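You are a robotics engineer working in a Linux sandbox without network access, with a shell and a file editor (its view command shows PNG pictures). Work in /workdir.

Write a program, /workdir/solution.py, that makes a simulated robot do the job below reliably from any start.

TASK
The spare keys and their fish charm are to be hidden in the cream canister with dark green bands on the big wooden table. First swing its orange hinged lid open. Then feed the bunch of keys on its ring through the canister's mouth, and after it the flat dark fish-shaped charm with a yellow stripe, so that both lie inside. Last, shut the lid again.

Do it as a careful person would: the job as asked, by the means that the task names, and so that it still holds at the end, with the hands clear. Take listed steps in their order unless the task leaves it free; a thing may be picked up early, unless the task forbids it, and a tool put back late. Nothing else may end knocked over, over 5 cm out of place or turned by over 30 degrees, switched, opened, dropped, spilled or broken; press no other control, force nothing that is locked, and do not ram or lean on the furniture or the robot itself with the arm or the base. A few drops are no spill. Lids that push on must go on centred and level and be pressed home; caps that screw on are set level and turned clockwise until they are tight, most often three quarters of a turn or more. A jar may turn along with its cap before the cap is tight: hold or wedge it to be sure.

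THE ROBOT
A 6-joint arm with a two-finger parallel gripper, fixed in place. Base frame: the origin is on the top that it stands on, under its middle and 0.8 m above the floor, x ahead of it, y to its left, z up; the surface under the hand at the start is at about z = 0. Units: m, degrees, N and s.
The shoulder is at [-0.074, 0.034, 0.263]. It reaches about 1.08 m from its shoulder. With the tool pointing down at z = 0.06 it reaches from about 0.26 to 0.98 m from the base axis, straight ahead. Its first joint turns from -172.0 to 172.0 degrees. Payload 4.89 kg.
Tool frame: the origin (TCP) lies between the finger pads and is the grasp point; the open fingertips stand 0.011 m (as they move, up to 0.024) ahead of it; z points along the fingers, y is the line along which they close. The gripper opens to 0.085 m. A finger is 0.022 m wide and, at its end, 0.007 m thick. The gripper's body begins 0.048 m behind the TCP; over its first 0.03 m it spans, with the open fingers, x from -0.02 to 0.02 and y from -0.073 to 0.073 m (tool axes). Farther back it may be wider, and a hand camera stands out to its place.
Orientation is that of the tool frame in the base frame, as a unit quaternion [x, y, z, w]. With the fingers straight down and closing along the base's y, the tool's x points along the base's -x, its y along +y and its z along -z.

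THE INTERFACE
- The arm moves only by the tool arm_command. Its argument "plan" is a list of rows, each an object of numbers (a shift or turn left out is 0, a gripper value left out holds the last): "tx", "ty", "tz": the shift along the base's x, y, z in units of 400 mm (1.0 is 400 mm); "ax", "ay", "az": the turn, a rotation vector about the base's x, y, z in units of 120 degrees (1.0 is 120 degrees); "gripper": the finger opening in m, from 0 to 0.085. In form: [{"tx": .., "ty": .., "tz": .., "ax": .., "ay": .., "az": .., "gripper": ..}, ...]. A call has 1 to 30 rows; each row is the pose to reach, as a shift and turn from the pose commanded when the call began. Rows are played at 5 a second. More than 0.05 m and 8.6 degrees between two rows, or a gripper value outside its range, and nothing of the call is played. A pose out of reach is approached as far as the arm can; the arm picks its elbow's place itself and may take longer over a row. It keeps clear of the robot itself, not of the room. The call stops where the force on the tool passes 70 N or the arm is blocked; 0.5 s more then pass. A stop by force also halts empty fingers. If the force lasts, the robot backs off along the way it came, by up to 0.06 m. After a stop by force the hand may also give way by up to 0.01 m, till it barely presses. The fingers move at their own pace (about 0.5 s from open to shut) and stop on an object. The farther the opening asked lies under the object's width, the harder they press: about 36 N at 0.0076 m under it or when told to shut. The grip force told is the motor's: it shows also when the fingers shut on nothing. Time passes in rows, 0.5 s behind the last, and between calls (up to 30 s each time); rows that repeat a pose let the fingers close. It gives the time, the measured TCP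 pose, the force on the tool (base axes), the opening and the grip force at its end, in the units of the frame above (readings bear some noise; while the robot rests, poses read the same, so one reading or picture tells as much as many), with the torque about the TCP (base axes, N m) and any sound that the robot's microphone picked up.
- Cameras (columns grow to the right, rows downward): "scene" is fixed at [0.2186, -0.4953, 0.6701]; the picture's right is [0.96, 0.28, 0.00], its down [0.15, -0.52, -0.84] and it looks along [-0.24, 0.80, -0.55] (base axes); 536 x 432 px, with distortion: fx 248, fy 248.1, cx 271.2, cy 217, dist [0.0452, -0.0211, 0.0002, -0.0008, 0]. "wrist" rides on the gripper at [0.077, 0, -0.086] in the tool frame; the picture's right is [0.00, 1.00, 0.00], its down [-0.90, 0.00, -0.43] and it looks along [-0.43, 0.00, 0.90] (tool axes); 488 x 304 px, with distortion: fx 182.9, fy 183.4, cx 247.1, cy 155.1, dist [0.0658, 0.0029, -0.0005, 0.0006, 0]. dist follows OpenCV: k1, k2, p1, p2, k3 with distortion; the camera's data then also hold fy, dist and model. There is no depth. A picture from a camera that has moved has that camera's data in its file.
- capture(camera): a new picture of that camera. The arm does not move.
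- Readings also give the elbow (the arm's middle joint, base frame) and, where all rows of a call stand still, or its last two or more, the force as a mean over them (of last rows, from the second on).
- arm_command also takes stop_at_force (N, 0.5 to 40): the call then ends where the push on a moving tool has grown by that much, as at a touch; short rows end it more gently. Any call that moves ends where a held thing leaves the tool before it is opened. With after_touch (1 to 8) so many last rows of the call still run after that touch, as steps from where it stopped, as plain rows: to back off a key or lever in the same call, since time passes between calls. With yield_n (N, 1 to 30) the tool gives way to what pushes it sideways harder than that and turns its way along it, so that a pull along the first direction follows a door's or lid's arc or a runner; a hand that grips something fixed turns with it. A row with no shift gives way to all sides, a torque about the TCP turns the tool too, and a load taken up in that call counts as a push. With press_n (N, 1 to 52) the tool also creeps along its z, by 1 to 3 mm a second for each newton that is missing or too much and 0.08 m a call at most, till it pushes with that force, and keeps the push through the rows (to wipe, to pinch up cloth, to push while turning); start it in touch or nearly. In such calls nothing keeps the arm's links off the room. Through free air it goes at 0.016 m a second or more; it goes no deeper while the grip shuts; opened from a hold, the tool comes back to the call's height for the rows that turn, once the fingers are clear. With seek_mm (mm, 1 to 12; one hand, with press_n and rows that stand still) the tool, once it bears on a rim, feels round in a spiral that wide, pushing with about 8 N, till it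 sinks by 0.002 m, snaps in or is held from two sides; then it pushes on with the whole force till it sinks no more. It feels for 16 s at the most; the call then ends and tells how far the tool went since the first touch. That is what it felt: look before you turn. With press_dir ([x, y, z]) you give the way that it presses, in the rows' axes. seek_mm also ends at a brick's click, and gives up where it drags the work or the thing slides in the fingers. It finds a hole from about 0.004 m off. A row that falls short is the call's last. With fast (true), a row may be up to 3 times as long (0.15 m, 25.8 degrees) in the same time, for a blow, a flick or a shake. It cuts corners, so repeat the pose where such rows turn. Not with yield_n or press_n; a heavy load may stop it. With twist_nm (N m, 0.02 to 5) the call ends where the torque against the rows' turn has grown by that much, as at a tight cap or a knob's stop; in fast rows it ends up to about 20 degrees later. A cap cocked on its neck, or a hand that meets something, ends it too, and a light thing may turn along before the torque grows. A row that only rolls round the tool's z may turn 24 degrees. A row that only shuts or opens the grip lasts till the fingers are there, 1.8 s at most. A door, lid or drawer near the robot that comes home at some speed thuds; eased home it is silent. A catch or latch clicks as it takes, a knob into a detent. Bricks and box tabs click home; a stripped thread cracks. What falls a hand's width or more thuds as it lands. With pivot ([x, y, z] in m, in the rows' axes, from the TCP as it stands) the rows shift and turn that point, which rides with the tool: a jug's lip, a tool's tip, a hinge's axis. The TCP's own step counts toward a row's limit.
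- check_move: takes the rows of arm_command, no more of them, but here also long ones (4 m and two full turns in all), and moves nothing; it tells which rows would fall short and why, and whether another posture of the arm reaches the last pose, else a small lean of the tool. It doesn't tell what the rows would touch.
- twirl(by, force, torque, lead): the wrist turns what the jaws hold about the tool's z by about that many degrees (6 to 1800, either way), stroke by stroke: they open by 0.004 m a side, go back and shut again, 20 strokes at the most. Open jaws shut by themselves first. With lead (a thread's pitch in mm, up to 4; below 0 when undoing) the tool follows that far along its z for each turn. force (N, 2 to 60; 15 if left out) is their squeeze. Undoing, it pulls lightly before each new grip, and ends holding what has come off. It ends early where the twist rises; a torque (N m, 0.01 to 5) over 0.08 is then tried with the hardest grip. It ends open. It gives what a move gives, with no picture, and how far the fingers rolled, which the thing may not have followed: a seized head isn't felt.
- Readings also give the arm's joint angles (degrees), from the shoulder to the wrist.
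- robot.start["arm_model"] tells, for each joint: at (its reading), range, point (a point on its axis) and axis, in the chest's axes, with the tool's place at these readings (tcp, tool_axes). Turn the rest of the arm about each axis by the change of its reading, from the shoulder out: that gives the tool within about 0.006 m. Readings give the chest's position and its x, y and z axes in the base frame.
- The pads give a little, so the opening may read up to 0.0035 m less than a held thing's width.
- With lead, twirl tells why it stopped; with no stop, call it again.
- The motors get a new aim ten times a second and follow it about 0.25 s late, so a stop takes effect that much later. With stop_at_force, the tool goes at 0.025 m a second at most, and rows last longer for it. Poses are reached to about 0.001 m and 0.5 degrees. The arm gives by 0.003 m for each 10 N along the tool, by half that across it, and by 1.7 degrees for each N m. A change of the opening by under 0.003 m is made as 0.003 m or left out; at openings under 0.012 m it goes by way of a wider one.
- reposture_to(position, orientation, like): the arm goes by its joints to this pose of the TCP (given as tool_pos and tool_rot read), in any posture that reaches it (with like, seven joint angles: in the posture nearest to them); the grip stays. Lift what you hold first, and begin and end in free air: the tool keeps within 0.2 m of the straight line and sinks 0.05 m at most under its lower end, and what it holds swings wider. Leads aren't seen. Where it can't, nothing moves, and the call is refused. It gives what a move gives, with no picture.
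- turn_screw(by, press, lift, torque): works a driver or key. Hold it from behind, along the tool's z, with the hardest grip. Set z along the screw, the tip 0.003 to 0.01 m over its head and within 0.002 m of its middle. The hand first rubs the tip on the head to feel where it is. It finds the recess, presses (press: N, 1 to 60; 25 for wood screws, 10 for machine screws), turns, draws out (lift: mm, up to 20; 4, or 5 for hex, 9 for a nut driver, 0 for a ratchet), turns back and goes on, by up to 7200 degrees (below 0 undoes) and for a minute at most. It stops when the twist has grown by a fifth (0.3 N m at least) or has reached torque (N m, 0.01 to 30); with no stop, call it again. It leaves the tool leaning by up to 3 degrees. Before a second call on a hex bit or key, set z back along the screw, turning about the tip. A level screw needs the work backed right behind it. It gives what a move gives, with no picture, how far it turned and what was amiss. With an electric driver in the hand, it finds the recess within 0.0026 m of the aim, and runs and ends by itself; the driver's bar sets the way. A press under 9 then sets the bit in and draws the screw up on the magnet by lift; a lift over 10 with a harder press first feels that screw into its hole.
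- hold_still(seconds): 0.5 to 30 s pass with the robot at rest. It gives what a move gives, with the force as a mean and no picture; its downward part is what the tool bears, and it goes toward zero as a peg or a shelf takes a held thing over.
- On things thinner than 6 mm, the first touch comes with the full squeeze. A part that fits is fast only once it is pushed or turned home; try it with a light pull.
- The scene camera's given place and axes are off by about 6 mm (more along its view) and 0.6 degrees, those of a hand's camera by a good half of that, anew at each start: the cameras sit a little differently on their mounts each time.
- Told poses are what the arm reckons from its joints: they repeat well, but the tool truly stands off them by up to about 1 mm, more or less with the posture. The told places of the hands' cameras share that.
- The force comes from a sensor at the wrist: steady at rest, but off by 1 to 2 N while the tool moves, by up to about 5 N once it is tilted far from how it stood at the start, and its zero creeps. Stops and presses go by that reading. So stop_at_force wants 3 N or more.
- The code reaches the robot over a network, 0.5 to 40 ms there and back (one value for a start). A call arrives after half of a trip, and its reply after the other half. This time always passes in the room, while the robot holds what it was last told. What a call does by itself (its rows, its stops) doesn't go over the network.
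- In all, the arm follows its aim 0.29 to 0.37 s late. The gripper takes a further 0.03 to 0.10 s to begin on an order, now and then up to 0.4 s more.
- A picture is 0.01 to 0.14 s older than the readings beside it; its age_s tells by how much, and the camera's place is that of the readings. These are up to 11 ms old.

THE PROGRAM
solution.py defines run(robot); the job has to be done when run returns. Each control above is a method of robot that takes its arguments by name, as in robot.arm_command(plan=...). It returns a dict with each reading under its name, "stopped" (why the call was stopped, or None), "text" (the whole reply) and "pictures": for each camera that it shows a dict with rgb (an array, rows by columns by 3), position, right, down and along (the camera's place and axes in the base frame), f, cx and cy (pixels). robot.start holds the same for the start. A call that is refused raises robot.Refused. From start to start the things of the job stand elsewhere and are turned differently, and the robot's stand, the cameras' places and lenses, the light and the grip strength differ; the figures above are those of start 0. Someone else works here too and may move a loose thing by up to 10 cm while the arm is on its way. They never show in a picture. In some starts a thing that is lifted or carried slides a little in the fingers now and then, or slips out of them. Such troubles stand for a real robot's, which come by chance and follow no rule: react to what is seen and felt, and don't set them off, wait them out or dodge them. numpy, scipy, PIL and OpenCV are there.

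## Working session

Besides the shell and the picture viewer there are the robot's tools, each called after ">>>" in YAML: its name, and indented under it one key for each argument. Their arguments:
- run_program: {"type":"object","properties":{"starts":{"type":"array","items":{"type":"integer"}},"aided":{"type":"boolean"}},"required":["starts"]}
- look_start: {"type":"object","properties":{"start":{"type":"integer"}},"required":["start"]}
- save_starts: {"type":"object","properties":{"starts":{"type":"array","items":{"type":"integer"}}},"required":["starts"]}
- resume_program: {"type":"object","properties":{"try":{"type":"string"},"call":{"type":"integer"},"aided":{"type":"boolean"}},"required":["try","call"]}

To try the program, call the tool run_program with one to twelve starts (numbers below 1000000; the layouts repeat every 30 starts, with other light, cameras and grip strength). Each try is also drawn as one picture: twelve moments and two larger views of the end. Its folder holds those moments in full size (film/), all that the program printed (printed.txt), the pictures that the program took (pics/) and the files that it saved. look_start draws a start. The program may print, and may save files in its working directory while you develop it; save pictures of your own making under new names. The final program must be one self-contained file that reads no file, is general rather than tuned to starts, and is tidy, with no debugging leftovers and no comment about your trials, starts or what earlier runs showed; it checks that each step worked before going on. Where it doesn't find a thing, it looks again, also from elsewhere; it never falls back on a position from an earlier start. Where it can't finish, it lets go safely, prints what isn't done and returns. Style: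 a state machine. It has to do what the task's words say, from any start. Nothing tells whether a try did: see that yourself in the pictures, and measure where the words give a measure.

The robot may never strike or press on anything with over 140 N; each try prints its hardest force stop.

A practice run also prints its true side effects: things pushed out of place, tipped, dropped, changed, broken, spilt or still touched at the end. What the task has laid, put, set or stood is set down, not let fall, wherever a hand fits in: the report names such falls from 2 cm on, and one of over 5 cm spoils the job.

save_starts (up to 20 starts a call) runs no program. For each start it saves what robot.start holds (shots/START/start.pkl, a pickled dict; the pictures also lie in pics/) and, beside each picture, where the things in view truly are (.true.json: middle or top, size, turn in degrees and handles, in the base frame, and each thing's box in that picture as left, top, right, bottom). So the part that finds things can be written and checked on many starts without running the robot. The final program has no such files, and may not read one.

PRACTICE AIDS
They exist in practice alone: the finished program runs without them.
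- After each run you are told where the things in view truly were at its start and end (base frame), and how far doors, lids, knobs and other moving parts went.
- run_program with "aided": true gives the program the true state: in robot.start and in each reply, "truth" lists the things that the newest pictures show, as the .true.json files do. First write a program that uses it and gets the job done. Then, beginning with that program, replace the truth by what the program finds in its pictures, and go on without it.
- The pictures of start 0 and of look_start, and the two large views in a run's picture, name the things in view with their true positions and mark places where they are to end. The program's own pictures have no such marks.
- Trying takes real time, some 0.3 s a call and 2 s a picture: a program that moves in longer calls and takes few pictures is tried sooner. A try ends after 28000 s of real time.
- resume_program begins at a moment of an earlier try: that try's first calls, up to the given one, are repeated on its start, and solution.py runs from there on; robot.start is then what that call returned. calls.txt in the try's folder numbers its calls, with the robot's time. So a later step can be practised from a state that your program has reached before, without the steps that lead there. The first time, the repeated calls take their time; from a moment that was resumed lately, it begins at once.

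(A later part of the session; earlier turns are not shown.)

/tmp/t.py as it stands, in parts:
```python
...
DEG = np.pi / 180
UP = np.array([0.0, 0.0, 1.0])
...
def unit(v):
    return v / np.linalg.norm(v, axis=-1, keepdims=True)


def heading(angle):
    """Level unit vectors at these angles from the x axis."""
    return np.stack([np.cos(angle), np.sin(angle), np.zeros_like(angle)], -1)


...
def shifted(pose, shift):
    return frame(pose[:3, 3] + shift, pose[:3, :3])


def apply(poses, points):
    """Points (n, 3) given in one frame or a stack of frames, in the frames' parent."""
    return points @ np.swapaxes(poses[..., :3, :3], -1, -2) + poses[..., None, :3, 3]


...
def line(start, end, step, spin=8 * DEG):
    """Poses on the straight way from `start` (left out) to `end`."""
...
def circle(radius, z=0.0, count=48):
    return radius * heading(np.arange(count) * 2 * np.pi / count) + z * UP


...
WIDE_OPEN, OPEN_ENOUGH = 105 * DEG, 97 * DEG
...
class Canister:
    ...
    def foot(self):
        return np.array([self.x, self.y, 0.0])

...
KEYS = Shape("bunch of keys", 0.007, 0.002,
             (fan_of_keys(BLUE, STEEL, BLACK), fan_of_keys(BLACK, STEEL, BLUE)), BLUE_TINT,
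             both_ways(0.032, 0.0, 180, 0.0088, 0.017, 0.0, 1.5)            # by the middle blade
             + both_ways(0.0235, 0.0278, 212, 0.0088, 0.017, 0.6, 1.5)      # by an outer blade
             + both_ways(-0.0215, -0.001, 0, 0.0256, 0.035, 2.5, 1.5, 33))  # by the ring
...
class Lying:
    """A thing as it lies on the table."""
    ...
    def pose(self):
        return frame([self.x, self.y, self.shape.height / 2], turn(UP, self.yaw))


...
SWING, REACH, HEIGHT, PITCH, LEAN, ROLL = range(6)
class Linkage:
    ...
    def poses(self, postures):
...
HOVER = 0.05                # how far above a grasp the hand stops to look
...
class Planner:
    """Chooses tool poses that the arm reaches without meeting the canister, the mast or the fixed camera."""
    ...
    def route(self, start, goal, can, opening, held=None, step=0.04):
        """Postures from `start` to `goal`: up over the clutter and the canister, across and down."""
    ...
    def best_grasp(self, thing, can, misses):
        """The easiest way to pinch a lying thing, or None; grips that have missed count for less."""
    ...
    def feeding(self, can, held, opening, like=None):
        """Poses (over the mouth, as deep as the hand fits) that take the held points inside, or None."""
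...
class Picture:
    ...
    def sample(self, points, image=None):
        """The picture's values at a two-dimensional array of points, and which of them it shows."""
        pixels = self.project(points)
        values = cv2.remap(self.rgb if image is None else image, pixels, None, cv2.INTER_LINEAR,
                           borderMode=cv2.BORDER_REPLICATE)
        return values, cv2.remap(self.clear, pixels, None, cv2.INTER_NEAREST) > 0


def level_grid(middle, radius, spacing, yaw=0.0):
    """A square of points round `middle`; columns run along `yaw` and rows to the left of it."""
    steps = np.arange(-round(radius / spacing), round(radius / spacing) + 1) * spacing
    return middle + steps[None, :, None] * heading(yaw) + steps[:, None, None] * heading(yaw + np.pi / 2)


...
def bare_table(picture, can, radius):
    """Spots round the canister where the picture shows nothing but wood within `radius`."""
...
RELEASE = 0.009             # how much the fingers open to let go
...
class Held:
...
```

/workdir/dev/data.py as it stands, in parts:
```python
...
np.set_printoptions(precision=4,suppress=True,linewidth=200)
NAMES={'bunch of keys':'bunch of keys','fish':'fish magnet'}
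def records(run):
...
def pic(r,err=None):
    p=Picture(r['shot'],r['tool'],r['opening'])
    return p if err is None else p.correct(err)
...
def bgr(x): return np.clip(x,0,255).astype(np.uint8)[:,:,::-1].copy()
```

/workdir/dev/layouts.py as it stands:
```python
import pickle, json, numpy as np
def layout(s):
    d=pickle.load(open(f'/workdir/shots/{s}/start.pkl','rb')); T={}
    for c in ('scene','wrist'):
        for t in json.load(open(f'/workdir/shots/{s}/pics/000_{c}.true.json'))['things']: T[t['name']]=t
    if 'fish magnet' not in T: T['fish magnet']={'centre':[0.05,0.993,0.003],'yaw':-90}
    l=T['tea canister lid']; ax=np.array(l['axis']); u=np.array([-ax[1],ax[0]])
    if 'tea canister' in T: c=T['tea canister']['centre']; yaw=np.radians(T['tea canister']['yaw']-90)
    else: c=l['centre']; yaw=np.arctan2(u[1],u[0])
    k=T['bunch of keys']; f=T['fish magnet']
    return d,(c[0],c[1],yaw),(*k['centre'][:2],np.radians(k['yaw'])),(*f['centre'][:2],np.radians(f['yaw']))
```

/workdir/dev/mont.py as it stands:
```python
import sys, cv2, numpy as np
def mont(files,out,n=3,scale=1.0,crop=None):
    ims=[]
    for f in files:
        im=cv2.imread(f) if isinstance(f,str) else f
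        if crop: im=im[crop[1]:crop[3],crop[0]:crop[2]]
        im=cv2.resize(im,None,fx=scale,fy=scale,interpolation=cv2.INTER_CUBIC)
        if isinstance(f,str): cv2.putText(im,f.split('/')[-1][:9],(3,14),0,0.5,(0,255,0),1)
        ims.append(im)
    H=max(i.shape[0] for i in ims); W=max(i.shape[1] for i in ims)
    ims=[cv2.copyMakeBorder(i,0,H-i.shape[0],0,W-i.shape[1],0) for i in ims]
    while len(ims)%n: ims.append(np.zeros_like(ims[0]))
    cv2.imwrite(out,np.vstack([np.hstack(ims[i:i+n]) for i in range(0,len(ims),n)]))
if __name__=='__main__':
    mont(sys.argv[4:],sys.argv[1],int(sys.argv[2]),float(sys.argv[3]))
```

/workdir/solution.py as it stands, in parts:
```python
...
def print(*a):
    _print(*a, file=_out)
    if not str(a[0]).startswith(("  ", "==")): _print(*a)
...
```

```bash
cd /workdir; cp dev/solution_v1.py solution.py; cat > dev/exp_edge.py <<'E'
import sys; sys.path[:0]=['/workdir/dev','/tmp']
from t import *
from layouts import layout
def table(f):
    # table frame: u towards the edge, v along it; origin at the fish
    u=heading(f[2]+np.pi/2); return u
for s in range(30):
    d,c,k,f=layout(s); P=Planner(d); u=heading(f[2]+np.pi/2); v=heading(f[2]+np.pi); o=np.array([f[0],f[1],0])
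    K=Lying(KEYS,*k); can=Canister(*c,WIDE_OPEN); cork=o-0.08*u-0.363*v
    g=P.best_grasp(K,can,Counter()); h=Held(K,g.pose,g.grip.width); over,_=P.feeding(can,h.points,h.width+RELEASE)
    r=P.route(shifted(g.pose,HOVER*UP),over,can,h.width,h.points,0.025); T=P.linkage.poses(r); pts=apply(T,h.points).mean(1)
    e=0.11-(pts-o)@u
    print('%2d keys-edge %.3f can-edge %.3f keys-cork %.3f keys-can %.3f | rows %2d max z %.3f  min edge %.3f  turn %3.0f  hinge towards keys %.1f'%(s,0.11-(K.pose[:3,3]-o)@u,0.11-(can.foot-o)@u,np.linalg.norm(K.pose[:2,3]-cork[:2]),np.linalg.norm(K.pose[:2,3]-can.foot[:2]),len(r),pts[:,2].max(),e.min(),abs(r[-1,ROLL]-r[0,ROLL])/DEG,-heading(can.yaw)@unit(K.pose[:3,3]-can.foot)))
E
python3 dev/exp_edge.py
```

```text
 0 keys-edge 0.095 can-edge 0.206 keys-cork 0.096 keys-can 0.175 | rows 42 max z 0.286  min edge 0.095  turn 130  hinge towards keys 0.9
 1 keys-edge 0.032 can-edge 0.121 keys-cork 0.160 keys-can 0.216 | rows 19 max z 0.182  min edge 0.032  turn  56  hinge towards keys -0.6
 2 keys-edge 0.189 can-edge 0.128 keys-cork 0.100 keys-can 0.136 | rows 13 max z 0.178  min edge 0.132  turn   5  hinge towards keys -0.2
 3 keys-edge 0.219 can-edge 0.101 keys-cork 0.105 keys-can 0.351 | rows 21 max z 0.171  min edge 0.099  turn  41  hinge towards keys -0.6
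 4 keys-edge 0.069 can-edge 0.035 keys-cork 0.126 keys-can 0.210 | rows 29 max z 0.171  min edge 0.031  turn 155  hinge towards keys -0.4
 5 keys-edge 0.023 can-edge 0.085 keys-cork 0.176 keys-can 0.214 | rows 22 max z 0.171  min edge 0.023  turn 101  hinge towards keys -0.8
 6 keys-edge 0.008 can-edge 0.184 keys-cork 0.281 keys-can 0.180 | rows 22 max z 0.182  min edge 0.008  turn  79  hinge towards keys -1.0
 7 keys-edge 0.013 can-edge 0.050 keys-cork 0.285 keys-can 0.208 | rows 38 max z 0.191  min edge 0.013  turn 208  hinge towards keys 0.0
 8 keys-edge 0.161 can-edge 0.215 keys-cork 0.130 keys-can 0.282 | rows 28 max z 0.178  min edge 0.156  turn 155  hinge towards keys -1.0
 9 keys-edge 0.029 can-edge 0.232 keys-cork 0.218 keys-can 0.217 | rows 19 max z 0.171  min edge 0.029  turn  64  hinge towards keys -0.7
10 keys-edge 0.044 can-edge 0.208 keys-cork 0.234 keys-can 0.267 | rows 38 max z 0.257  min edge 0.044  turn 159  hinge towards keys 0.5
11 keys-edge 0.111 can-edge 0.236 keys-cork 0.285 keys-can 0.148 | rows 22 max z 0.172  min edge 0.112  turn  86  hinge towards keys -0.6
12 keys-edge 0.040 can-edge 0.180 keys-cork 0.292 keys-can 0.152 | rows 42 max z 0.314  min edge -0.037  turn  89  hinge towards keys 1.0
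13 keys-edge 0.061 can-edge 0.108 keys-cork 0.148 keys-can 0.122 | rows 24 max z 0.176  min edge 0.060  turn 100  hinge towards keys -0.6
14 keys-edge 0.130 can-edge 0.148 keys-cork 0.161 keys-can 0.257 | rows 19 max z 0.171  min edge 0.128  turn  60  hinge towards keys -0.6
15 keys-edge 0.130 can-edge 0.053 keys-cork 0.098 keys-can 0.294 | rows 26 max z 0.246  min edge 0.054  turn  83  hinge towards keys 0.6
16 keys-edge 0.052 can-edge 0.043 keys-cork 0.147 keys-can 0.197 | rows 16 max z 0.171  min edge 0.038  turn  57  hinge towards keys -0.4
17 keys-edge 0.061 can-edge 0.069 keys-cork 0.135 keys-can 0.225 | rows 33 max z 0.276  min edge 0.056  turn 122  hinge towards keys 1.0
18 keys-edge 0.232 can-edge 0.056 keys-cork 0.097 keys-can 0.219 | rows 35 max z 0.276  min edge 0.051  turn 138  hinge towards keys 0.9
19 keys-edge 0.085 can-edge 0.188 keys-cork 0.117 keys-can 0.190 | rows 19 max z 0.171  min edge 0.085  turn  66  hinge towards keys -1.0
20 keys-edge 0.156 can-edge 0.207 keys-cork 0.139 keys-can 0.318 | rows 28 max z 0.175  min edge 0.156  turn 125  hinge towards keys -0.0
21 keys-edge 0.061 can-edge 0.030 keys-cork 0.134 keys-can 0.274 | rows 31 max z 0.182  min edge 0.033  turn 149  hinge towards keys 0.2
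22 keys-edge 0.016 can-edge 0.227 keys-cork 0.331 keys-can 0.225 | rows 30 max z 0.219  min edge 0.016  turn 128  hinge towards keys 0.3
23 keys-edge 0.022 can-edge 0.179 keys-cork 0.174 keys-can 0.280 | rows 25 max z 0.182  min edge 0.022  turn  92  hinge towards keys -0.6
24 keys-edge 0.056 can-edge 0.173 keys-cork 0.139 keys-can 0.304 | rows 24 max z 0.171  min edge 0.056  turn 111  hinge towards keys -0.9
25 keys-edge 0.189 can-edge 0.173 keys-cork 0.126 keys-can 0.261 | rows 31 max z 0.276  min edge 0.178  turn 109  hinge towards keys 1.0
26 keys-edge 0.065 can-edge 0.074 keys-cork 0.130 keys-can 0.268 | rows 41 max z 0.277  min edge 0.065  turn 184  hinge towards keys 1.0
27 keys-edge 0.108 can-edge 0.046 keys-cork 0.132 keys-can 0.152 | rows 14 max z 0.167  min edge 0.045  turn  20  hinge towards keys 0.0
28 keys-edge 0.108 can-edge 0.102 keys-cork 0.085 keys-can 0.232 | rows 18 max z 0.197  min edge 0.097  turn  43  hinge towards keys 0.1
29 keys-edge 0.243 can-edge 0.059 keys-cork 0.109 keys-can 0.235 | rows 18 max z 0.171  min edge 0.061  turn   5  hinge towards keys -0.9
```

```bash
cd /workdir; cat > dev/exp_edge2.py <<'E'
import sys; sys.path.insert(0,'/workdir/dev')
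from data import *
from layouts import layout
ims=[]
for run in ['026_start66','031_start97','031_start116','029_start82','026_start72','029_start83','031_start91','029_start88']:
    s=int(run.split('start')[1])%30; d,c,k,f=layout(s)
    r=[r for r in records(run) if r['state']=='pick' and r['target']=='bunch of keys'][0]; p=pic(r,r['mount'])
    u=heading(f[2]+np.pi/2); v=heading(f[2]+np.pi); o=np.array([f[0],f[1],0]); kk=np.array([k[0],k[1],0])
    mid=o+v*((kk-o)@v); g=level_grid(mid,0.3,0.0017,f[2]+np.pi/2); rgb,shown=p.sample(g); im=bgr(rgb*shown[...,None])
    for e in (0.10,0.15): cv2.line(im,(int(176+e/0.0017),0),(int(176+e/0.0017),400),(0,255,0),1)
    can=Canister(*r['can'])
    for sp in bare_table(p,can,0.06):
        cv2.circle(im,(int(176+(sp-mid)@u/0.0017),int(176+(sp-mid)@v/0.0017)),1,(255,0,0),-1)
    cv2.putText(im,run,(3,14),0,0.5,(0,255,255),1); ims.append(im)
mont(ims,'/workdir/pics/edge.png',4)
E
python3 dev/exp_edge2.py
```

```text
(no output)
```

View /workdir/pics/edge.png

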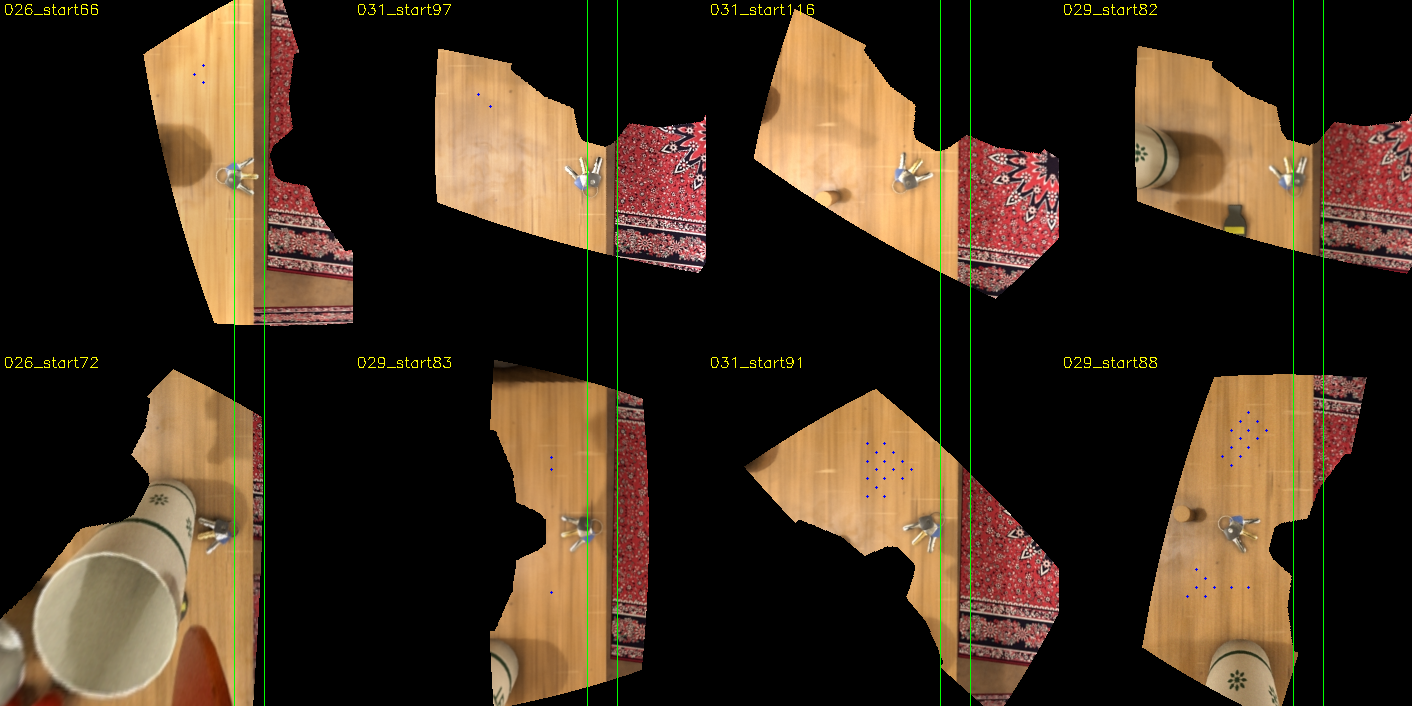

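```bash
cd /workdir; ls; wc -l src/*; cat src/00_head* src/10_models* src/15_things*
```

```text
__pycache__
dev
pics
runs
shots
solution.py
src
start0
survey.py
   93 src/00_head.py
  110 src/10_models.py
   90 src/15_things.py
   87 src/20_kin.py
  280 src/30_plan.py
   73 src/40_picture.py
  177 src/45_cansight.py
  133 src/50_sight.py
   72 src/60_arm.py
  483 src/70_job.py
 1598 total
"""Hide the keys and their fish charm in the tea canister.

A state machine (class Job) finds the canister, swings its lid open, feeds the keys and then the
fish through the mouth and shuts the lid. Things are found by laying models of their shapes over
the pictures; every motion is checked against a model of the arm and the canister before it is made.
Lengths are in metres and angles in radians, in the robot's base frame, unless said otherwise.
"""
import itertools
from collections import Counter
from contextlib import contextmanager, suppress
from dataclasses import dataclass, replace
from enum import Enum, auto
from functools import lru_cache

import cv2
import numpy as np
from scipy.spatial.transform import Rotation

DEG = np.pi / 180
UP = np.array([0.0, 0.0, 1.0])


class Setback(Exception):
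    """A step did not work; the state machine decides how to go on."""


# ------------------------------------------------------------------------------------ geometry

def unit(v):
    return v / np.linalg.norm(v, axis=-1, keepdims=True)


def heading(angle):
    """Level unit vectors at these angles from the x axis."""
    return np.stack([np.cos(angle), np.sin(angle), np.zeros_like(angle)], -1)


def turn(axis, angle):
    """The matrix of a rotation."""
    return Rotation.from_rotvec(unit(np.asarray(axis, float)) * angle).as_matrix()


def wrap(angle):
    return (angle + np.pi) % (2 * np.pi) - np.pi


def frame(position, rotation=np.eye(3)):
    """A pose as a 4 x 4 matrix."""
    pose = np.eye(4)
    pose[:3, :3], pose[:3, 3] = rotation, position
    return pose


def shifted(pose, shift):
    return frame(pose[:3, 3] + shift, pose[:3, :3])


def apply(poses, points):
    """Points (n, 3) given in one frame or a stack of frames, in the frames' parent."""
    return points @ np.swapaxes(poses[..., :3, :3], -1, -2) + poses[..., None, :3, 3]


def pointing_down(yaw, tilt=0.0, lean=0.0):
    """Tool axes with x along `yaw`, then tilted about the tool's y and leant about its x."""
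    level = np.column_stack([heading(yaw), heading(yaw - np.pi / 2), -UP])
    return level @ turn([0, 1, 0], tilt) @ turn([1, 0, 0], lean)


def slant(poses):
    """The angle between the tool's z and straight down."""
    return np.arccos(np.clip(-poses[..., 2, 2], -1, 1))


def line(start, end, step, spin=8 * DEG):
    """Poses on the straight way from `start` (left out) to `end`."""
    shift = end[:3, 3] - start[:3, 3]
    twist = Rotation.from_matrix(end[:3, :3] @ start[:3, :3].T).as_rotvec()
    count = int(max(1, np.ceil(np.linalg.norm(shift) / step), np.ceil(np.linalg.norm(twist) / spin)))
    return np.array([frame(start[:3, 3] + part * shift,
                           Rotation.from_rotvec(part * twist).as_matrix() @ start[:3, :3])
                     for part in np.arange(1, count + 1) / count])


def circle(radius, z=0.0, count=48):
    return radius * heading(np.arange(count) * 2 * np.pi / count) + z * UP


def box_distance(*spans):
    """Signed distance to a box, given (coordinate, low, high) for each of its axes."""
    out = [np.maximum(low - value, value - high) for value, low, high in spans]
    return np.sqrt(sum(np.maximum(o, 0) ** 2 for o in out)) + np.minimum(np.maximum.reduce(out), 0)


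# -------------------------------------------------------------------------------- the canister

BODY_RADIUS, MOUTH_RADIUS, RIM_HEIGHT, FLOOR_HEIGHT = 0.050, 0.047, 0.130, 0.004
HINGE_BACK, HINGE_HEIGHT = 0.054, 0.131
LID_RADIUS, LID_THICKNESS = 0.0515, 0.006
LID_TOP = HINGE_HEIGHT + LID_THICKNESS
TAB_END, TAB_WIDTH = 0.118, 0.020           # the tab's end is measured from the hinge
WIDE_OPEN, OPEN_ENOUGH = 105 * DEG, 97 * DEG


@dataclass(frozen=True)
class Canister:
    x: float
    y: float
    yaw: float = 0.0        # from the middle towards the shut lid's tab
    angle: float = 0.0      # how far the lid is open

    @property
    def foot(self):
        return np.array([self.x, self.y, 0.0])

    @property
    def height(self):
        return LID_TOP + TAB_END * np.sin(self.angle)

    def lid_frame(self, angle=None):
        """At the hinge, with x along the lid to its tab and z out of the lid's top."""
        angle = self.angle if angle is None else angle
        return frame(self.foot - HINGE_BACK * heading(self.yaw) + HINGE_HEIGHT * UP,
                     turn(UP, self.yaw) @ turn([0, -1, 0], angle))

    def body_distance(self, points):
        radius = np.hypot(points[..., 0] - self.x, points[..., 1] - self.y)
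        return box_distance((radius, MOUTH_RADIUS, BODY_RADIUS), (points[..., 2], -1, RIM_HEIGHT))

    def lid_distance(self, points, angle=None):
        angle = self.angle if angle is None else angle
        shut = self.lid_frame(0.0)
        ahead, across, high = np.moveaxis((points - shut[:3, 3]) @ shut[:3, :3], -1, 0)
        along = ahead * np.cos(angle) + high * np.sin(angle)
        above = (high * np.cos(angle) - ahead * np.sin(angle), 0, LID_THICKNESS)
        disc = box_distance((np.hypot(along - HINGE_BACK, across), -1, LID_RADIUS), above)
        tab = box_distance((along, HINGE_BACK, TAB_END), (across, -TAB_WIDTH / 2, TAB_WIDTH / 2), above)
        return np.minimum(disc, tab)

    def distance(self, points):
        return np.minimum(self.body_distance(points), self.lid_distance(points))


# ------------------------------------------------------------------------------------ the hand

WIDE, FINGER_HALF_WIDTH, FINGER_END = 0.085, 0.011, 0.007
CAMERA_AT = np.array([0.077, 0.0, -0.086])


def tip_length(opening):
    """How far the fingertips stand ahead of the TCP."""
    return np.interp(opening, [0, 0.02, 0.035, 0.045, 0.055, 0.07, WIDE],
                     [0.0243, 0.0241, 0.0231, 0.022, 0.0203, 0.0163, 0.011])


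def tip_corners(opening):
    """The outer corners of the two fingertips, in the tool frame."""
    outer = opening / 2 + FINGER_END
    return np.array([(x, y, tip_length(opening))
                     for x in (-FINGER_HALF_WIDTH, FINGER_HALF_WIDTH) for y in (-outer, outer)])


def section(z, x0, x1, y0, y1):
    """The corners of a rectangle across the tool's z."""
    return np.array([(x0, y0, z), (x1, y0, z), (x1, y1, z), (x0, y1, z)])


def finger_sections(opening):
    """Cross-sections of each finger and its links in the tool frame, from the tip backwards."""
    tip, gap = tip_length(opening), opening / 2
    knuckle, joint = 0.064 + gap / 4.5, -0.0635 - 0.28 * opening
    finger = np.array([section(tip, -0.011, 0.011, gap, gap + FINGER_END),
                       section(tip - 0.010, -0.011, 0.011, gap, gap + 0.012),
                       section(tip - 0.038, -0.012, 0.012, gap, gap + 0.016),
                       section(tip - 0.043, -0.014, 0.014, gap - 0.002, min(gap + 0.034, knuckle)),
                       section(tip - 0.060, -0.020, 0.020, gap - 0.008, min(gap + 0.046, knuckle)),
                       section(joint + 0.007, -0.020, 0.020, 0.0, knuckle),
                       section(joint - 0.008, -0.016, 0.016, 0.0, knuckle - 0.003),
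                       section(-0.097, -0.016, 0.016, 0.0, 0.040)])
    return [finger, finger * [1, -1, 1]]


def skin(sections, spacing=0.008):
    """Points on the surface that joins these cross-sections."""
    points = []
    for near, far in zip(sections[:-1], sections[1:]):
        for part in np.linspace(0, 1, 2 + int(np.abs(far - near).max() / spacing)):
            ring = near + part * (far - near)
            for a, b in zip(ring, np.roll(ring, -1, 0)):
                points.append(np.linspace(a, b, 1 + int(np.linalg.norm(b - a) / spacing), endpoint=False))
    return np.concatenate(points)


HAND_BODY = np.concatenate(     # the gripper's body, the box on its back and the camera
    [circle(0.039, z, 20) for z in np.arange(-0.080, -0.19, -0.012)]
    + [skin([section(z, -0.057, -0.038, -0.020, 0.020) for z in (-0.082, -0.130)], 0.012),
       skin([section(z, 0.040, 0.102, -0.017, 0.017) for z in (-0.080, -0.128)], 0.012)])


@lru_cache(maxsize=None)
def hand_points(opening):
    return np.concatenate([skin(finger) for finger in finger_sections(opening)] + [HAND_BODY])


# ------------------------------------------------------------------------ the keys and the fish

WOOD, STEEL, BRASS, BLACK = (200, 150, 92), (180, 172, 150), (225, 195, 130), (70, 68, 60)
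BLUE, YELLOW, WHITE = (105, 120, 175), (195, 180, 45), (240, 240, 225)
BLUE_TINT, YELLOW_TINT = 2, 3       # layers of tints()


@dataclass(frozen=True)
class Grip:
    """A place to pinch a thing, in its own frame; `yaw` is the direction of the tool's x."""
    x: float
    y: float
    yaw: float
    width: float
    opening: float
    cost: float
    least_tilt: float       # in degrees, where only a corner of the pads has room on the thing


@dataclass(frozen=True, eq=False)
class Shape:
    """A flat thing. Each of its two faces is a list of (colour, corners in mm), from the bottom up."""
    name: str
    height: float
    edge: float             # how high it is where it is pinched
    faces: tuple
    mark: int               # the tint that tells it from other things
    grips: tuple

    @property
    def outline(self):
        corners = np.concatenate([part for _, part in self.faces[0]]).astype(np.float32)
        hull = cv2.convexHull(corners)[:, 0] / 1000
        return np.column_stack([hull, np.zeros(len(hull))])


def both_ways(x, y, yaw, width, opening, cost, blind_cost=0.0, least_tilt=0.0):
    """A grip, and the same with the hand turned about, where the camera sees less of the thing."""
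    return (Grip(x, y, yaw * DEG, width, opening, cost, least_tilt),
            Grip(x, y, (yaw + 180) * DEG, width, opening, cost + blind_cost, least_tilt))


def disc(x, y, radius):
    return circle(radius, count=16)[:, :2] + (x, y)


def symmetric(half):
    return np.array(half + [(x, -y) for x, y in half[::-1]], float)


def fan_of_keys(*heads):
    """Three keys on a ring, with heads of these colours."""
    parts = [(STEEL, disc(-21, -1, 13)), (WOOD, disc(-21, -1, 12))]
    for angle, head, blade in zip((-32, 0, 32), heads, (STEEL, BRASS, STEEL)):
        swung = turn(UP, angle * DEG)[:2, :2].T
        parts.append((blade, symmetric([(27, 4.2), (54, 4), (56, 1.5)]) @ swung + (-21, 0)))
        parts.append((head, symmetric([(5, 8), (8, 11), (25, 11), (28, 6)]) @ swung + (-21, 0)))
    return parts


KEYS = Shape("bunch of keys", 0.007, 0.002,
             (fan_of_keys(BLUE, STEEL, BLACK), fan_of_keys(BLACK, STEEL, BLUE)), BLUE_TINT,
             both_ways(0.032, 0.0, 180, 0.0088, 0.017, 0.0, 1.5)            # by the middle blade
             + both_ways(0.0235, 0.0278, 212, 0.0088, 0.017, 0.6, 1.5)      # by an outer blade
             + both_ways(-0.0215, -0.001, 0, 0.0256, 0.035, 2.5, 1.5, 33))  # by the ring

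FISH_BODY = (BLACK, symmetric([(-35, 3), (-28, 13), (-16, 18), (-3, 19.5), (9, 17), (18, 9.5), (35, 11)]))
FISH_FACE = [FISH_BODY, (YELLOW, symmetric([(-14, 16), (-2, 16)])), (WHITE, disc(-26.5, 4.5, 3.7))]
FISH = Shape("fish", 0.006, 0.005, (FISH_FACE, [FISH_BODY]), YELLOW_TINT,
             both_ways(-0.005, 0.0, 0, 0.039, 0.052, 0.0)                   # across the body
             + both_ways(0.029, 0.0, 180, 0.020, 0.034, 0.9, 0.7)           # by the tail
             + both_ways(0.0005, 0.0, 90, 0.069, 0.081, 3.0)                # from nose to tail
             + sum((both_ways(-0.005, 0.0, skew, 0.039, 0.052 + (skew / 400) ** 2, (skew / 20) ** 2)
                    for skew in np.outer((-1, 1), (8, 12, 18, 24, 32, 40, 44, 48)).flat), ()))      # askew


@dataclass(frozen=True)
class Lying:
    """A thing as it lies on the table."""
    shape: Shape
    x: float
    y: float
    yaw: float
    face: int = 0

    @property
    def pose(self):
        return frame([self.x, self.y, self.shape.height / 2], turn(UP, self.yaw))
```

```bash
cd /workdir; cat src/70_job*
```

```text
# ------------------------------------------------------------------------------------- the job

class State(Enum):
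    FIND_CANISTER = auto()
    MEASURE_CANISTER = auto()
    CHECK_CANISTER = auto()
    FIND_THING = auto()
    LIFT_LID = auto()
    PUSH_LID_OPEN = auto()
    PICK = auto()
    SET_ASIDE = auto()
    FEED = auto()
    CHECK_INSIDE = auto()
    SHUT_LID = auto()
    DONE = auto()


MOST_VISITS = 18            # of any one state
AWKWARD = 2.4               # the cost from which a grasp is worth making room for
TAB_SWING, SHUT_ENOUGH = 60 * DEG, 5 * DEG
RELEASE = 0.009             # how much the fingers open to let go
NUDGES = (0, 0.007, -0.007)     # shifts of the aim at the mouth, one for each try with the same hold
SURVEY = [(-0.2, 0), (0.16, 0), (-0.36, 0), (0, -0.16), (0, 0.16), (-0.22, -0.18), (-0.22, 0.18), (0.25, -0.12),
          (0.25, 0.12)]     # places to look at, (beyond, to the left of) the canister as the robot sees it


@dataclass(frozen=True, eq=False)
class Held:
    thing: Lying            # as it lay when it was pinched
    pose: np.ndarray        # of the tool at that moment
    width: float

    @property
    def points(self):
        """The thing's outline in the tool frame."""
        return apply(np.linalg.inv(self.pose) @ self.thing.pose, self.thing.shape.outline)

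    def slid(self, shift):
        return replace(self, thing=replace(self.thing, x=self.thing.x + shift[0], y=self.thing.y + shift[1]))


class Job:
    """Each state does one step and notes what came of it; `decide` picks the next from these notes."""

    def __init__(self, robot):
        self.arm = Arm(robot)
        self.planner = Planner(robot.start)
        shots = robot.start["pictures"]
        self.start_pictures = [Picture(shots["wrist"], self.arm.pose, self.arm.opening), Picture(shots["scene"])]
        self.pictures = []          # taken since anything was last moved
        self.mount_error = np.zeros(3)
        self.bearings = []          # along which the canister is still to be looked for
        self.survey = itertools.cycle(SURVEY)
        self.can = None
        self.measured = False
        self.can_checked = True     # False whenever the canister or its lid may have moved
        self.lid_pressed = False
        self.floor = None           # how the canister's floor looked when the last thing had arrived
        self.waiting = [KEYS, FISH]     # not yet seen inside, in their order
        self.target = None          # the thing to be looked for or picked next
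        self.lying = {}             # where things have been seen on the table
        self.lost_at = {}           # where things went out of sight
        self.held = None
        self.let_go = False         # something may have arrived in the canister
        self.nudges = []            # those not yet tried with the thing that is held
        self.bad_spots = []         # where the table was not free
        self.misses = Counter()     # tries with each grip that came to nothing
        self.times_set_aside = Counter()
        self.visits = Counter()
        self.setbacks_in_a_row = Counter()

    def run(self):
        state = State.FIND_CANISTER
        while state is not State.DONE and self.visits[state] < MOST_VISITS:
            self.visits[state] += 1
            try:
                getattr(self, state.name.lower())()
                self.setbacks_in_a_row[state] = 0
            except Setback as setback:
                self.setbacks_in_a_row[state] += 1
                print(f"{state.name}: {setback}")
            state = self.decide()
        self.finish(state)

    def decide(self):
        """The next state. A thing that the open lid would shut off is moved out of the way beforehand."""
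        if self.can is None:
            return State.FIND_CANISTER
        if not self.measured:
            return State.MEASURE_CANISTER
        if not self.can_checked:
            return State.CHECK_CANISTER
        lid_open, lid_shut = self.can.angle > OPEN_ENOUGH, self.can.angle < SHUT_ENOUGH
        if self.held is not None:
            feedable = lid_open and self.held.thing.shape is self.waiting[0] and self.nudges
            return State.FEED if feedable else State.SET_ASIDE
        if self.let_go and lid_open:
            return State.CHECK_INSIDE
        if not self.waiting:
            return State.DONE if lid_shut and self.lid_pressed else State.SHUT_LID
        if lid_shut and self.setbacks_in_a_row[State.FIND_THING] < 4:
            for self.target in self.waiting:
                if self.target not in self.lying:
                    return State.FIND_THING
                if self.gains_by_shut_lid(AWKWARD):
                    return State.PICK
        if not lid_open:
            return State.LIFT_LID if self.can.angle < 35 * DEG else State.PUSH_LID_OPEN
        self.target = self.waiting[0]
        if self.target not in self.lying:
            return State.FIND_THING
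        return State.SHUT_LID if self.gains_by_shut_lid(np.inf) else State.PICK

    def gains_by_shut_lid(self, limit):
        """Whether the open lid makes the target's grasp cost `limit` or more, and the shut lid does not."""
        def cost(angle):
            grasp = self.planner.best_grasp(self.lying[self.target], replace(self.can, angle=angle), self.misses)
            return grasp.cost if grasp else np.inf

        when_open = cost(max(self.can.angle, WIDE_OPEN))
        return when_open >= limit and self.times_set_aside[self.target] < 3 and cost(0.0) < when_open - 1.5

    # ---- moving and looking

    @property
    def load(self):
        return None if self.held is None else self.held.points

    def travel(self, goal, opening=None):
        """Go to `goal` by a free way; where the canister could be met, slowly and ready to stop."""
        width = self.arm.opening if opening is None else opening
        route = self.planner.route(self.arm.aim, goal, self.can, width, self.load, 0.025 if self.held else 0.04)
        route = np.concatenate([route, route[[-1, -1]]])
        poses = self.planner.linkage.poses(route)
        near = self.planner.could_meet(route, self.can, width, self.load)[1:]
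        wary = near & (np.diff(poses[:, 2, 3]) < 0.005)
        try:
            with self.carrying():
                for leg in np.split(np.arange(len(wary)), np.flatnonzero(np.diff(wary)) + 1):
                    if self.arm.follow(poses[leg + 1], opening, WARY_FORCE if wary[leg[0]] else None):
                        raise Setback("the hand met something on its way")
        except Setback:
            self.can_checked = False
            self.arm.retrace(poses)
            raise

    def move_over(self, spot, height, points=None, roll=None):
        self.travel(self.planner.view(spot, height, self.can, self.arm.pose, points, roll, self.load))

    def photograph(self):
        picture = self.arm.photograph().correct(self.mount_error)
        if self.held is None:
            self.pictures.append(picture)
        return picture

    def look(self):
        """A new picture, and the canister as it shows there, if it does. It must still be in its place."""
        picture = self.photograph()
        seen = follow_canister(picture, self.can)
        if np.linalg.norm(seen.foot - self.can.foot) > 0.008 if seen else canister_is_missing(picture, self.can):
            self.can, self.can_checked = seen or self.can, False
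            raise Setback("the canister is not where it was")
        return picture, seen

    def bearing(self, point):
        """The direction of a point as seen from the arm's first joint."""
        x, y = point[:2] - self.planner.linkage.hub[:2]
        return np.arctan2(y, x)

    def table_views(self, first=None):
        """The pictures at hand, then new ones: of the spot `first` and of the next places round the canister."""
        yield from self.pictures[::-1]
        outward = heading(self.bearing(self.can.foot))
        spots = (self.can.foot + beyond * outward + aside * np.cross(UP, outward)
                 for beyond, aside in itertools.islice(self.survey, 3))
        for spot in itertools.chain([] if first is None else [first], spots):
            self.move_over(spot, 0.32, spot + circle(0.12, count=8))
            yield self.look()[0]

    # ---- the canister

    def find_canister(self):
        """Look where the start's pictures hint at the canister, and after that all round."""
        here = self.bearing(self.arm.pose[:3, 3])
        self.bearings += [self.bearing(can.foot) for can in map(spot_canister, self.start_pictures) if can]
        self.start_pictures = []
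        self.bearings = self.bearings or sorted(np.arange(-105, 126, 33) * DEG, key=lambda way: abs(way - here))
        self.travel(self.planner.lookout(self.bearings.pop(0)), WIDE)
        self.can = spot_canister(self.photograph())

    def measure_canister(self):
        """Look at the shut lid from two opposite sides, which also shows how the camera sits."""
        top = self.can.foot + LID_TOP * UP
        roll = np.copysign(np.pi / 2, self.planner.linkage.postures(self.arm.pose)[ROLL])
        found = None
        try:
            pair = []
            for side in (1, -1):
                self.move_over(top, 0.18, top + circle(0.06, count=12), side * roll)
                pair.append(self.photograph())
            found = measure_shut_canister(pair, self.can)
        finally:
            self.can, self.mount_error = found or (None, self.mount_error)
        if found is None:
            raise Setback("the two views do not show one canister")
        self.measured = True
        for picture in self.pictures:
            picture.correct(self.mount_error)

    def check_canister(self):
        """See where the canister stands and how far its lid is open; in doubt, from another place each time."""
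        doubt = self.setbacks_in_a_row[State.CHECK_CANISTER]
        top = self.can.foot + RIM_HEIGHT * UP
        points = np.concatenate([top + circle(0.055, count=8), apply(self.can.lid_frame(), LID_POINTS[::12])])
        height = (0.18 if self.can.angle < 20 * DEG else 0.24) + 0.05 * min(doubt, 2)
        spot = top + 0.04 * (doubt > 1) * heading(2.0 * doubt)
        self.move_over(spot, height, points, np.sin(doubt) if doubt else None)
        seen = survey_canister(self.photograph(), self.can)
        if seen is None:
            raise Setback("the canister does not show clearly")
        if np.linalg.norm(seen.foot - self.can.foot) > 0.015:
            self.can = replace(seen, yaw=self.can.yaw)
            raise Setback("the canister has to be looked at in its new place")
        self.can, self.can_checked = seen, True

    def lift_lid(self):
        """Pinch the tab and swing the lid up until the fingertips fit under it."""
        self.travel(self.planner.lid_lift(self.can, TAB_SWING)[0], TAB_OPENING)
        picture, seen = self.look()
        self.can = expected = replace(self.can, x=seen.x, y=seen.y) if seen else self.can
        if seen and picture.eye[2] > LID_TOP + 0.06:        # from lower down, the lid shows edge-on
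            self.can = snap([picture], best_yaw([picture], expected, 0.002), (3, 0))[0]
            if abs(wrap(self.can.yaw - expected.yaw)) > 10 * DEG:
                raise Setback("the tab is not where it was expected")
        before, swing, _ = self.planner.lid_lift(self.can, TAB_SWING)
        if np.abs(before - self.arm.aim)[:3, :3].max() > 0.1:
            self.travel(before)
        self.can_checked = self.lid_pressed = False
        self.arm.go(before)
        try:
            self.arm.go(swing[0], 0.005, touch=TOUCH_FORCE)
            if np.linalg.norm(self.arm.pose[:3, 3] - swing[0, :3, 3]) > 0.003:
                raise Setback("a finger met the lid")
            self.arm.set_fingers(TAB_WIDTH - 0.003)
            if abs(self.arm.opening - TAB_WIDTH) > 0.002:
                raise Setback("the fingers missed the tab")
            self.arm.follow(swing[1:])
            self.can = replace(self.can, angle=TAB_SWING)
            self.can_checked = abs(self.arm.opening - TAB_WIDTH) < 0.002
        finally:
            self.arm.set_fingers(TAB_OPENING)
            self.arm.go(shifted(self.arm.pose, -0.045 * self.arm.pose[:3, 2]))

    def begin_push(self, end):
        """Bring the shut fingertips next to the lid; gives the rest of the way that pushes it to `end`."""
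        path = self.planner.lid_push(self.can, end)
        self.travel(path[0], 0.0)
        self.look()
        self.can_checked = False
        try:
            if self.arm.go(path[1], 0.005, touch=TOUCH_FORCE):
                raise Setback("the fingers came down on the lid")
            self.look()
        except Setback:
            self.arm.go(path[0])
            raise
        self.can = replace(self.can, angle=end)
        return path[2:]

    def push_lid_open(self):
        """Push the half-open lid on from below, past upright."""
        path = self.begin_push(WIDE_OPEN)
        try:
            self.arm.follow(path, touch=6.0)
        finally:
            self.arm.go(shifted(self.arm.pose, 0.03 * heading(self.can.yaw) + 0.01 * UP))

    def shut_lid(self):
        """Push the lid over from behind, then press it down until it bears on the rim."""
        path = self.begin_push(6 * DEG)
        try:
            if not self.arm.follow(path, touch=8.0):
                touched = self.arm.go(shifted(self.arm.pose, -0.016 * UP), 0.001, touch=5.0)
                gap = apply(self.arm.pose, tip_corners(0.0))[:, 2].min() - LID_TOP
                self.lid_pressed = touched and abs(gap) < 0.004
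        finally:
            self.arm.rise(0.03)

    # ---- the keys and the fish

    def faces(self):
        """The faces that the target may show: it can only have turned over by falling."""
        return (0, 1) if self.target in self.lost_at else (0,)

    def find_thing(self):
        for picture in self.table_views(self.lost_at.get(self.target)):
            thing = find(self.target, picture, self.can, self.can.foot, 0.52, self.faces(), 0.5)
            if thing:
                self.lying[self.target] = thing
                return
        self.pictures.clear()
        raise Setback(f"the {self.target.name} cannot be found")

    def locate(self):
        """The target as a new picture shows it near where it was last seen, unless the fingers hide it."""
        picture = self.look()[0]
        last = self.lying.pop(self.target)
        thing = find(self.target, picture, self.can, last.pose[:3, 3], 0.13, self.faces(), 0.6)
        if thing is None and picture.sample(apply(last.pose, self.target.outline)[None])[1].mean() < 0.6:
            thing = last
        if thing is None:
            self.pictures.clear()
            self.lost_at[self.target] = last.pose[:3, 3] * [1, 1, 0]
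            raise Setback(f"the {self.target.name} is not where it was")
        self.lying[self.target] = thing
        return thing

    def pick(self):
        """Look at the target from above and again from just over it, then pinch it."""
        thing = self.lying[self.target]
        spot = thing.pose[:3, 3]
        grasp = self.planner.best_grasp(thing, self.can, self.misses)
        roll = self.planner.linkage.postures(grasp.pose)[ROLL] if grasp else None
        height = 0.22 + 0.03 * (self.setbacks_in_a_row[State.PICK] // 2 % 3)
        self.move_over(spot, height, spot + circle(0.05, count=8), roll)
        thing = self.locate()
        grasp = self.planner.best_grasp(thing, self.can, self.misses)
        if grasp is None:
            raise Setback(f"there is no room to take the {self.target.name}")
        self.misses[grasp.grip] += 1        # taken back once it holds
        self.travel(shifted(grasp.pose, HOVER * UP), grasp.grip.opening)
        seen = self.locate()
        if np.hypot(seen.x - thing.x, seen.y - thing.y) > 0.012 or abs(wrap(seen.yaw - thing.yaw)) > 15 * DEG:
            raise Setback(f"the {self.target.name} did not stay in place")
        for change in (0, -3, 3):
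            corrected = self.planner.grasp(seen, self.can, grasp.grip, grasp.tilt + change * DEG, MARGIN / 4)
            if corrected:
                return self.pinch(seen, corrected)
        raise Setback(f"there is no room to take the {self.target.name} this way")

    def pinch(self, thing, grasp):
        """Feel for the table with the open fingers, shut them just above it and lift."""
        grip = grasp.grip
        growth = (tip_length(grip.width) - tip_length(grip.opening)) * np.cos(grasp.tilt)
        on_table = shifted(grasp.pose, -growth * UP)
        self.arm.go(shifted(on_table, 0.035 * UP))
        try:
            touched = (self.arm.go(shifted(on_table, 0.009 * UP), 0.004, touch=TOUCH_FORCE)
                       or self.arm.go(shifted(on_table, -0.005 * UP), 0.001, touch=TOUCH_FORCE))
            high = self.arm.pose[2, 3] - on_table[2, 3]
            if not touched or high > 0.0028:
                raise Setback("the fingers did not come down on the table")
            self.arm.go(shifted(grasp.pose, (high + 0.0006) * UP))
            self.arm.set_fingers(0.0)
            if not grip.width - 0.004 < self.arm.opening < grip.opening - 0.002:
                raise Setback(f"the fingers missed the {thing.shape.name}")
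        except Setback:
            self.pictures.clear()
            self.arm.go(shifted(self.arm.pose, 0.002 * UP), opening=grip.opening)
            self.arm.rise(HOVER)
            raise
        self.misses[grip] -= 1
        self.held, self.nudges = Held(thing, self.arm.pose, self.arm.opening), list(NUDGES)
        del self.lying[thing.shape]
        with self.carrying():
            self.arm.go(shifted(self.arm.pose, HOVER * UP), 0.01)

    @contextmanager
    def carrying(self):
        """Notice it when the held thing leaves the fingers."""
        try:
            yield
        finally:
            if self.held is not None and self.arm.opening < 0.004:
                shape, self.held = self.held.thing.shape, None
                below = self.lost_at[shape] = self.arm.pose[:3, 3] * [1, 1, 0]
                self.pictures.clear()
                if np.linalg.norm(below - self.can.foot) < 0.1 and self.arm.pose[2, 3] > RIM_HEIGHT / 2:
                    self.let_go, self.can_checked = shape is self.waiting[0], False
                raise Setback(f"the {shape.name} slipped out of the fingers")

    def set_aside(self):
        """Lay the held thing on bare table where the open lid will not be in the way."""
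        thing, pose = self.free_place()
        self.travel(shifted(pose, HOVER * UP))
        with self.carrying():
            touched = (self.arm.go(shifted(pose, 0.007 * UP), 0.005, touch=TOUCH_FORCE)
                       or self.arm.go(shifted(pose, -0.006 * UP), 0.001, touch=TOUCH_FORCE))
            if not touched or self.arm.pose[2, 3] > pose[2, 3] + 0.015:
                self.bad_spots.append(thing.pose[:3, 3])
                self.arm.go(shifted(pose, HOVER * UP))
                raise Setback("the table is not free there")
        self.lying[thing.shape] = thing
        self.times_set_aside[thing.shape] += 1
        self.release()
        self.arm.rise(HOVER)

    def release(self):
        width, self.held = self.held.width, None
        self.pictures.clear()
        self.arm.set_fingers(min(width + RELEASE, WIDE))

    def free_place(self):
        """How the held thing could lie nearby and be easy to take, and the tool's pose to lay it so."""
        held = self.held
        lay = held.thing.pose[:3, 3]
        open_can = replace(self.can, angle=WIDE_OPEN)
        outward = heading(self.bearing(self.can.foot))
        for picture in self.table_views():
            spots = [spot for spot in bare_table(picture, self.can, 0.06)
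                     if np.linalg.norm(spot - self.can.foot) > 0.15
                     and all(np.linalg.norm(spot - bad) > 0.06 for bad in self.bad_spots)]
            for spot in sorted(spots, key=lambda spot: np.linalg.norm(spot - lay) + 0.5 * spot @ outward)[:24:3]:
                thing = replace(held.thing, x=spot[0], y=spot[1])
                pose = shifted(held.pose, thing.pose[:3, 3] - lay)
                way_down = line(shifted(pose, HOVER * UP), pose, 0.02)
                if self.planner.room_along(way_down, self.can, held.width + RELEASE) > 2 * MARGIN:
                    grasp = self.planner.best_grasp(thing, open_can, self.misses)
                    if grasp and grasp.cost < AWKWARD / 2:
                        return thing, pose
        raise Setback("there is no free place on the table")

    def way_in(self, held, like=None):
        """Tool poses over the mouth and deep in it; a hold that does not fit through is given up."""
        poses = self.planner.feeding(self.can, held.points, held.width + RELEASE, like)
        if poses is None:
            self.nudges.clear()
            raise Setback(f"the {held.thing.shape.name} does not fit through the mouth as it is held")
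        return poses

    def feed(self):
        """Take the held thing through the mouth as deep as the hand fits, and let go of it there."""
        held = self.held
        over, _ = self.way_in(held)
        self.travel(over)
        picture, seen = self.look()
        self.can = replace(self.can, x=seen.x, y=seen.y) if seen else self.can
        slide = mark_shift(held.thing, picture, picture.tool @ np.linalg.inv(held.pose), 0.035)
        along = unit(held.pose[:3, 0] * [1, 1, 0])
        held = held.slid(along * ((0.0 if slide is None else slide @ along) + self.nudges.pop(0)))
        over, deep = self.way_in(held, over)
        self.travel(over)
        with self.carrying():
            try:
                self.arm.go(deep, 0.004, touch=3.0)
                if apply(self.arm.pose, held.points)[:, 2].mean() > RIM_HEIGHT - 0.012:
                    raise Setback(f"the {held.thing.shape.name} caught on the rim")
                self.look()
            except Setback:
                self.arm.go(over, 0.01)
                raise
        self.lost_at[held.thing.shape] = self.can.foot
        self.let_go = True
        self.release()
        self.arm.go(over)

    def check_inside(self):
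        """Look through the mouth for the thing that was let go."""
        self.move_over(self.can.foot + RIM_HEIGHT * UP, 0.17)
        picture, seen = self.look()
        floor = canister_floor(picture, seen or self.can)
        self.let_go = False
        if not has_arrived(self.waiting[0], floor, self.floor):
            raise Setback(f"the {self.waiting[0].name} did not arrive")
        self.floor = floor
        self.waiting.pop(0)

    def finish(self, state):
        """Leave the hand empty and clear, and tell what is not done."""
        with suppress(Setback):
            if self.held is not None:
                self.travel(shifted(self.held.pose, HOVER * UP))
                self.arm.go(self.held.pose, 0.004, touch=TOUCH_FORCE)
                self.release()
        with suppress(Setback):
            self.arm.rise(0.03)
        if state is not State.DONE:
            left = [f"the {shape.name} into the canister" for shape in self.waiting]
            print(f"Gave up at {state.name}. Not done: {', '.join(left + ['the lid shut over them'])}.")


def run(robot):
    Job(robot).run()
```

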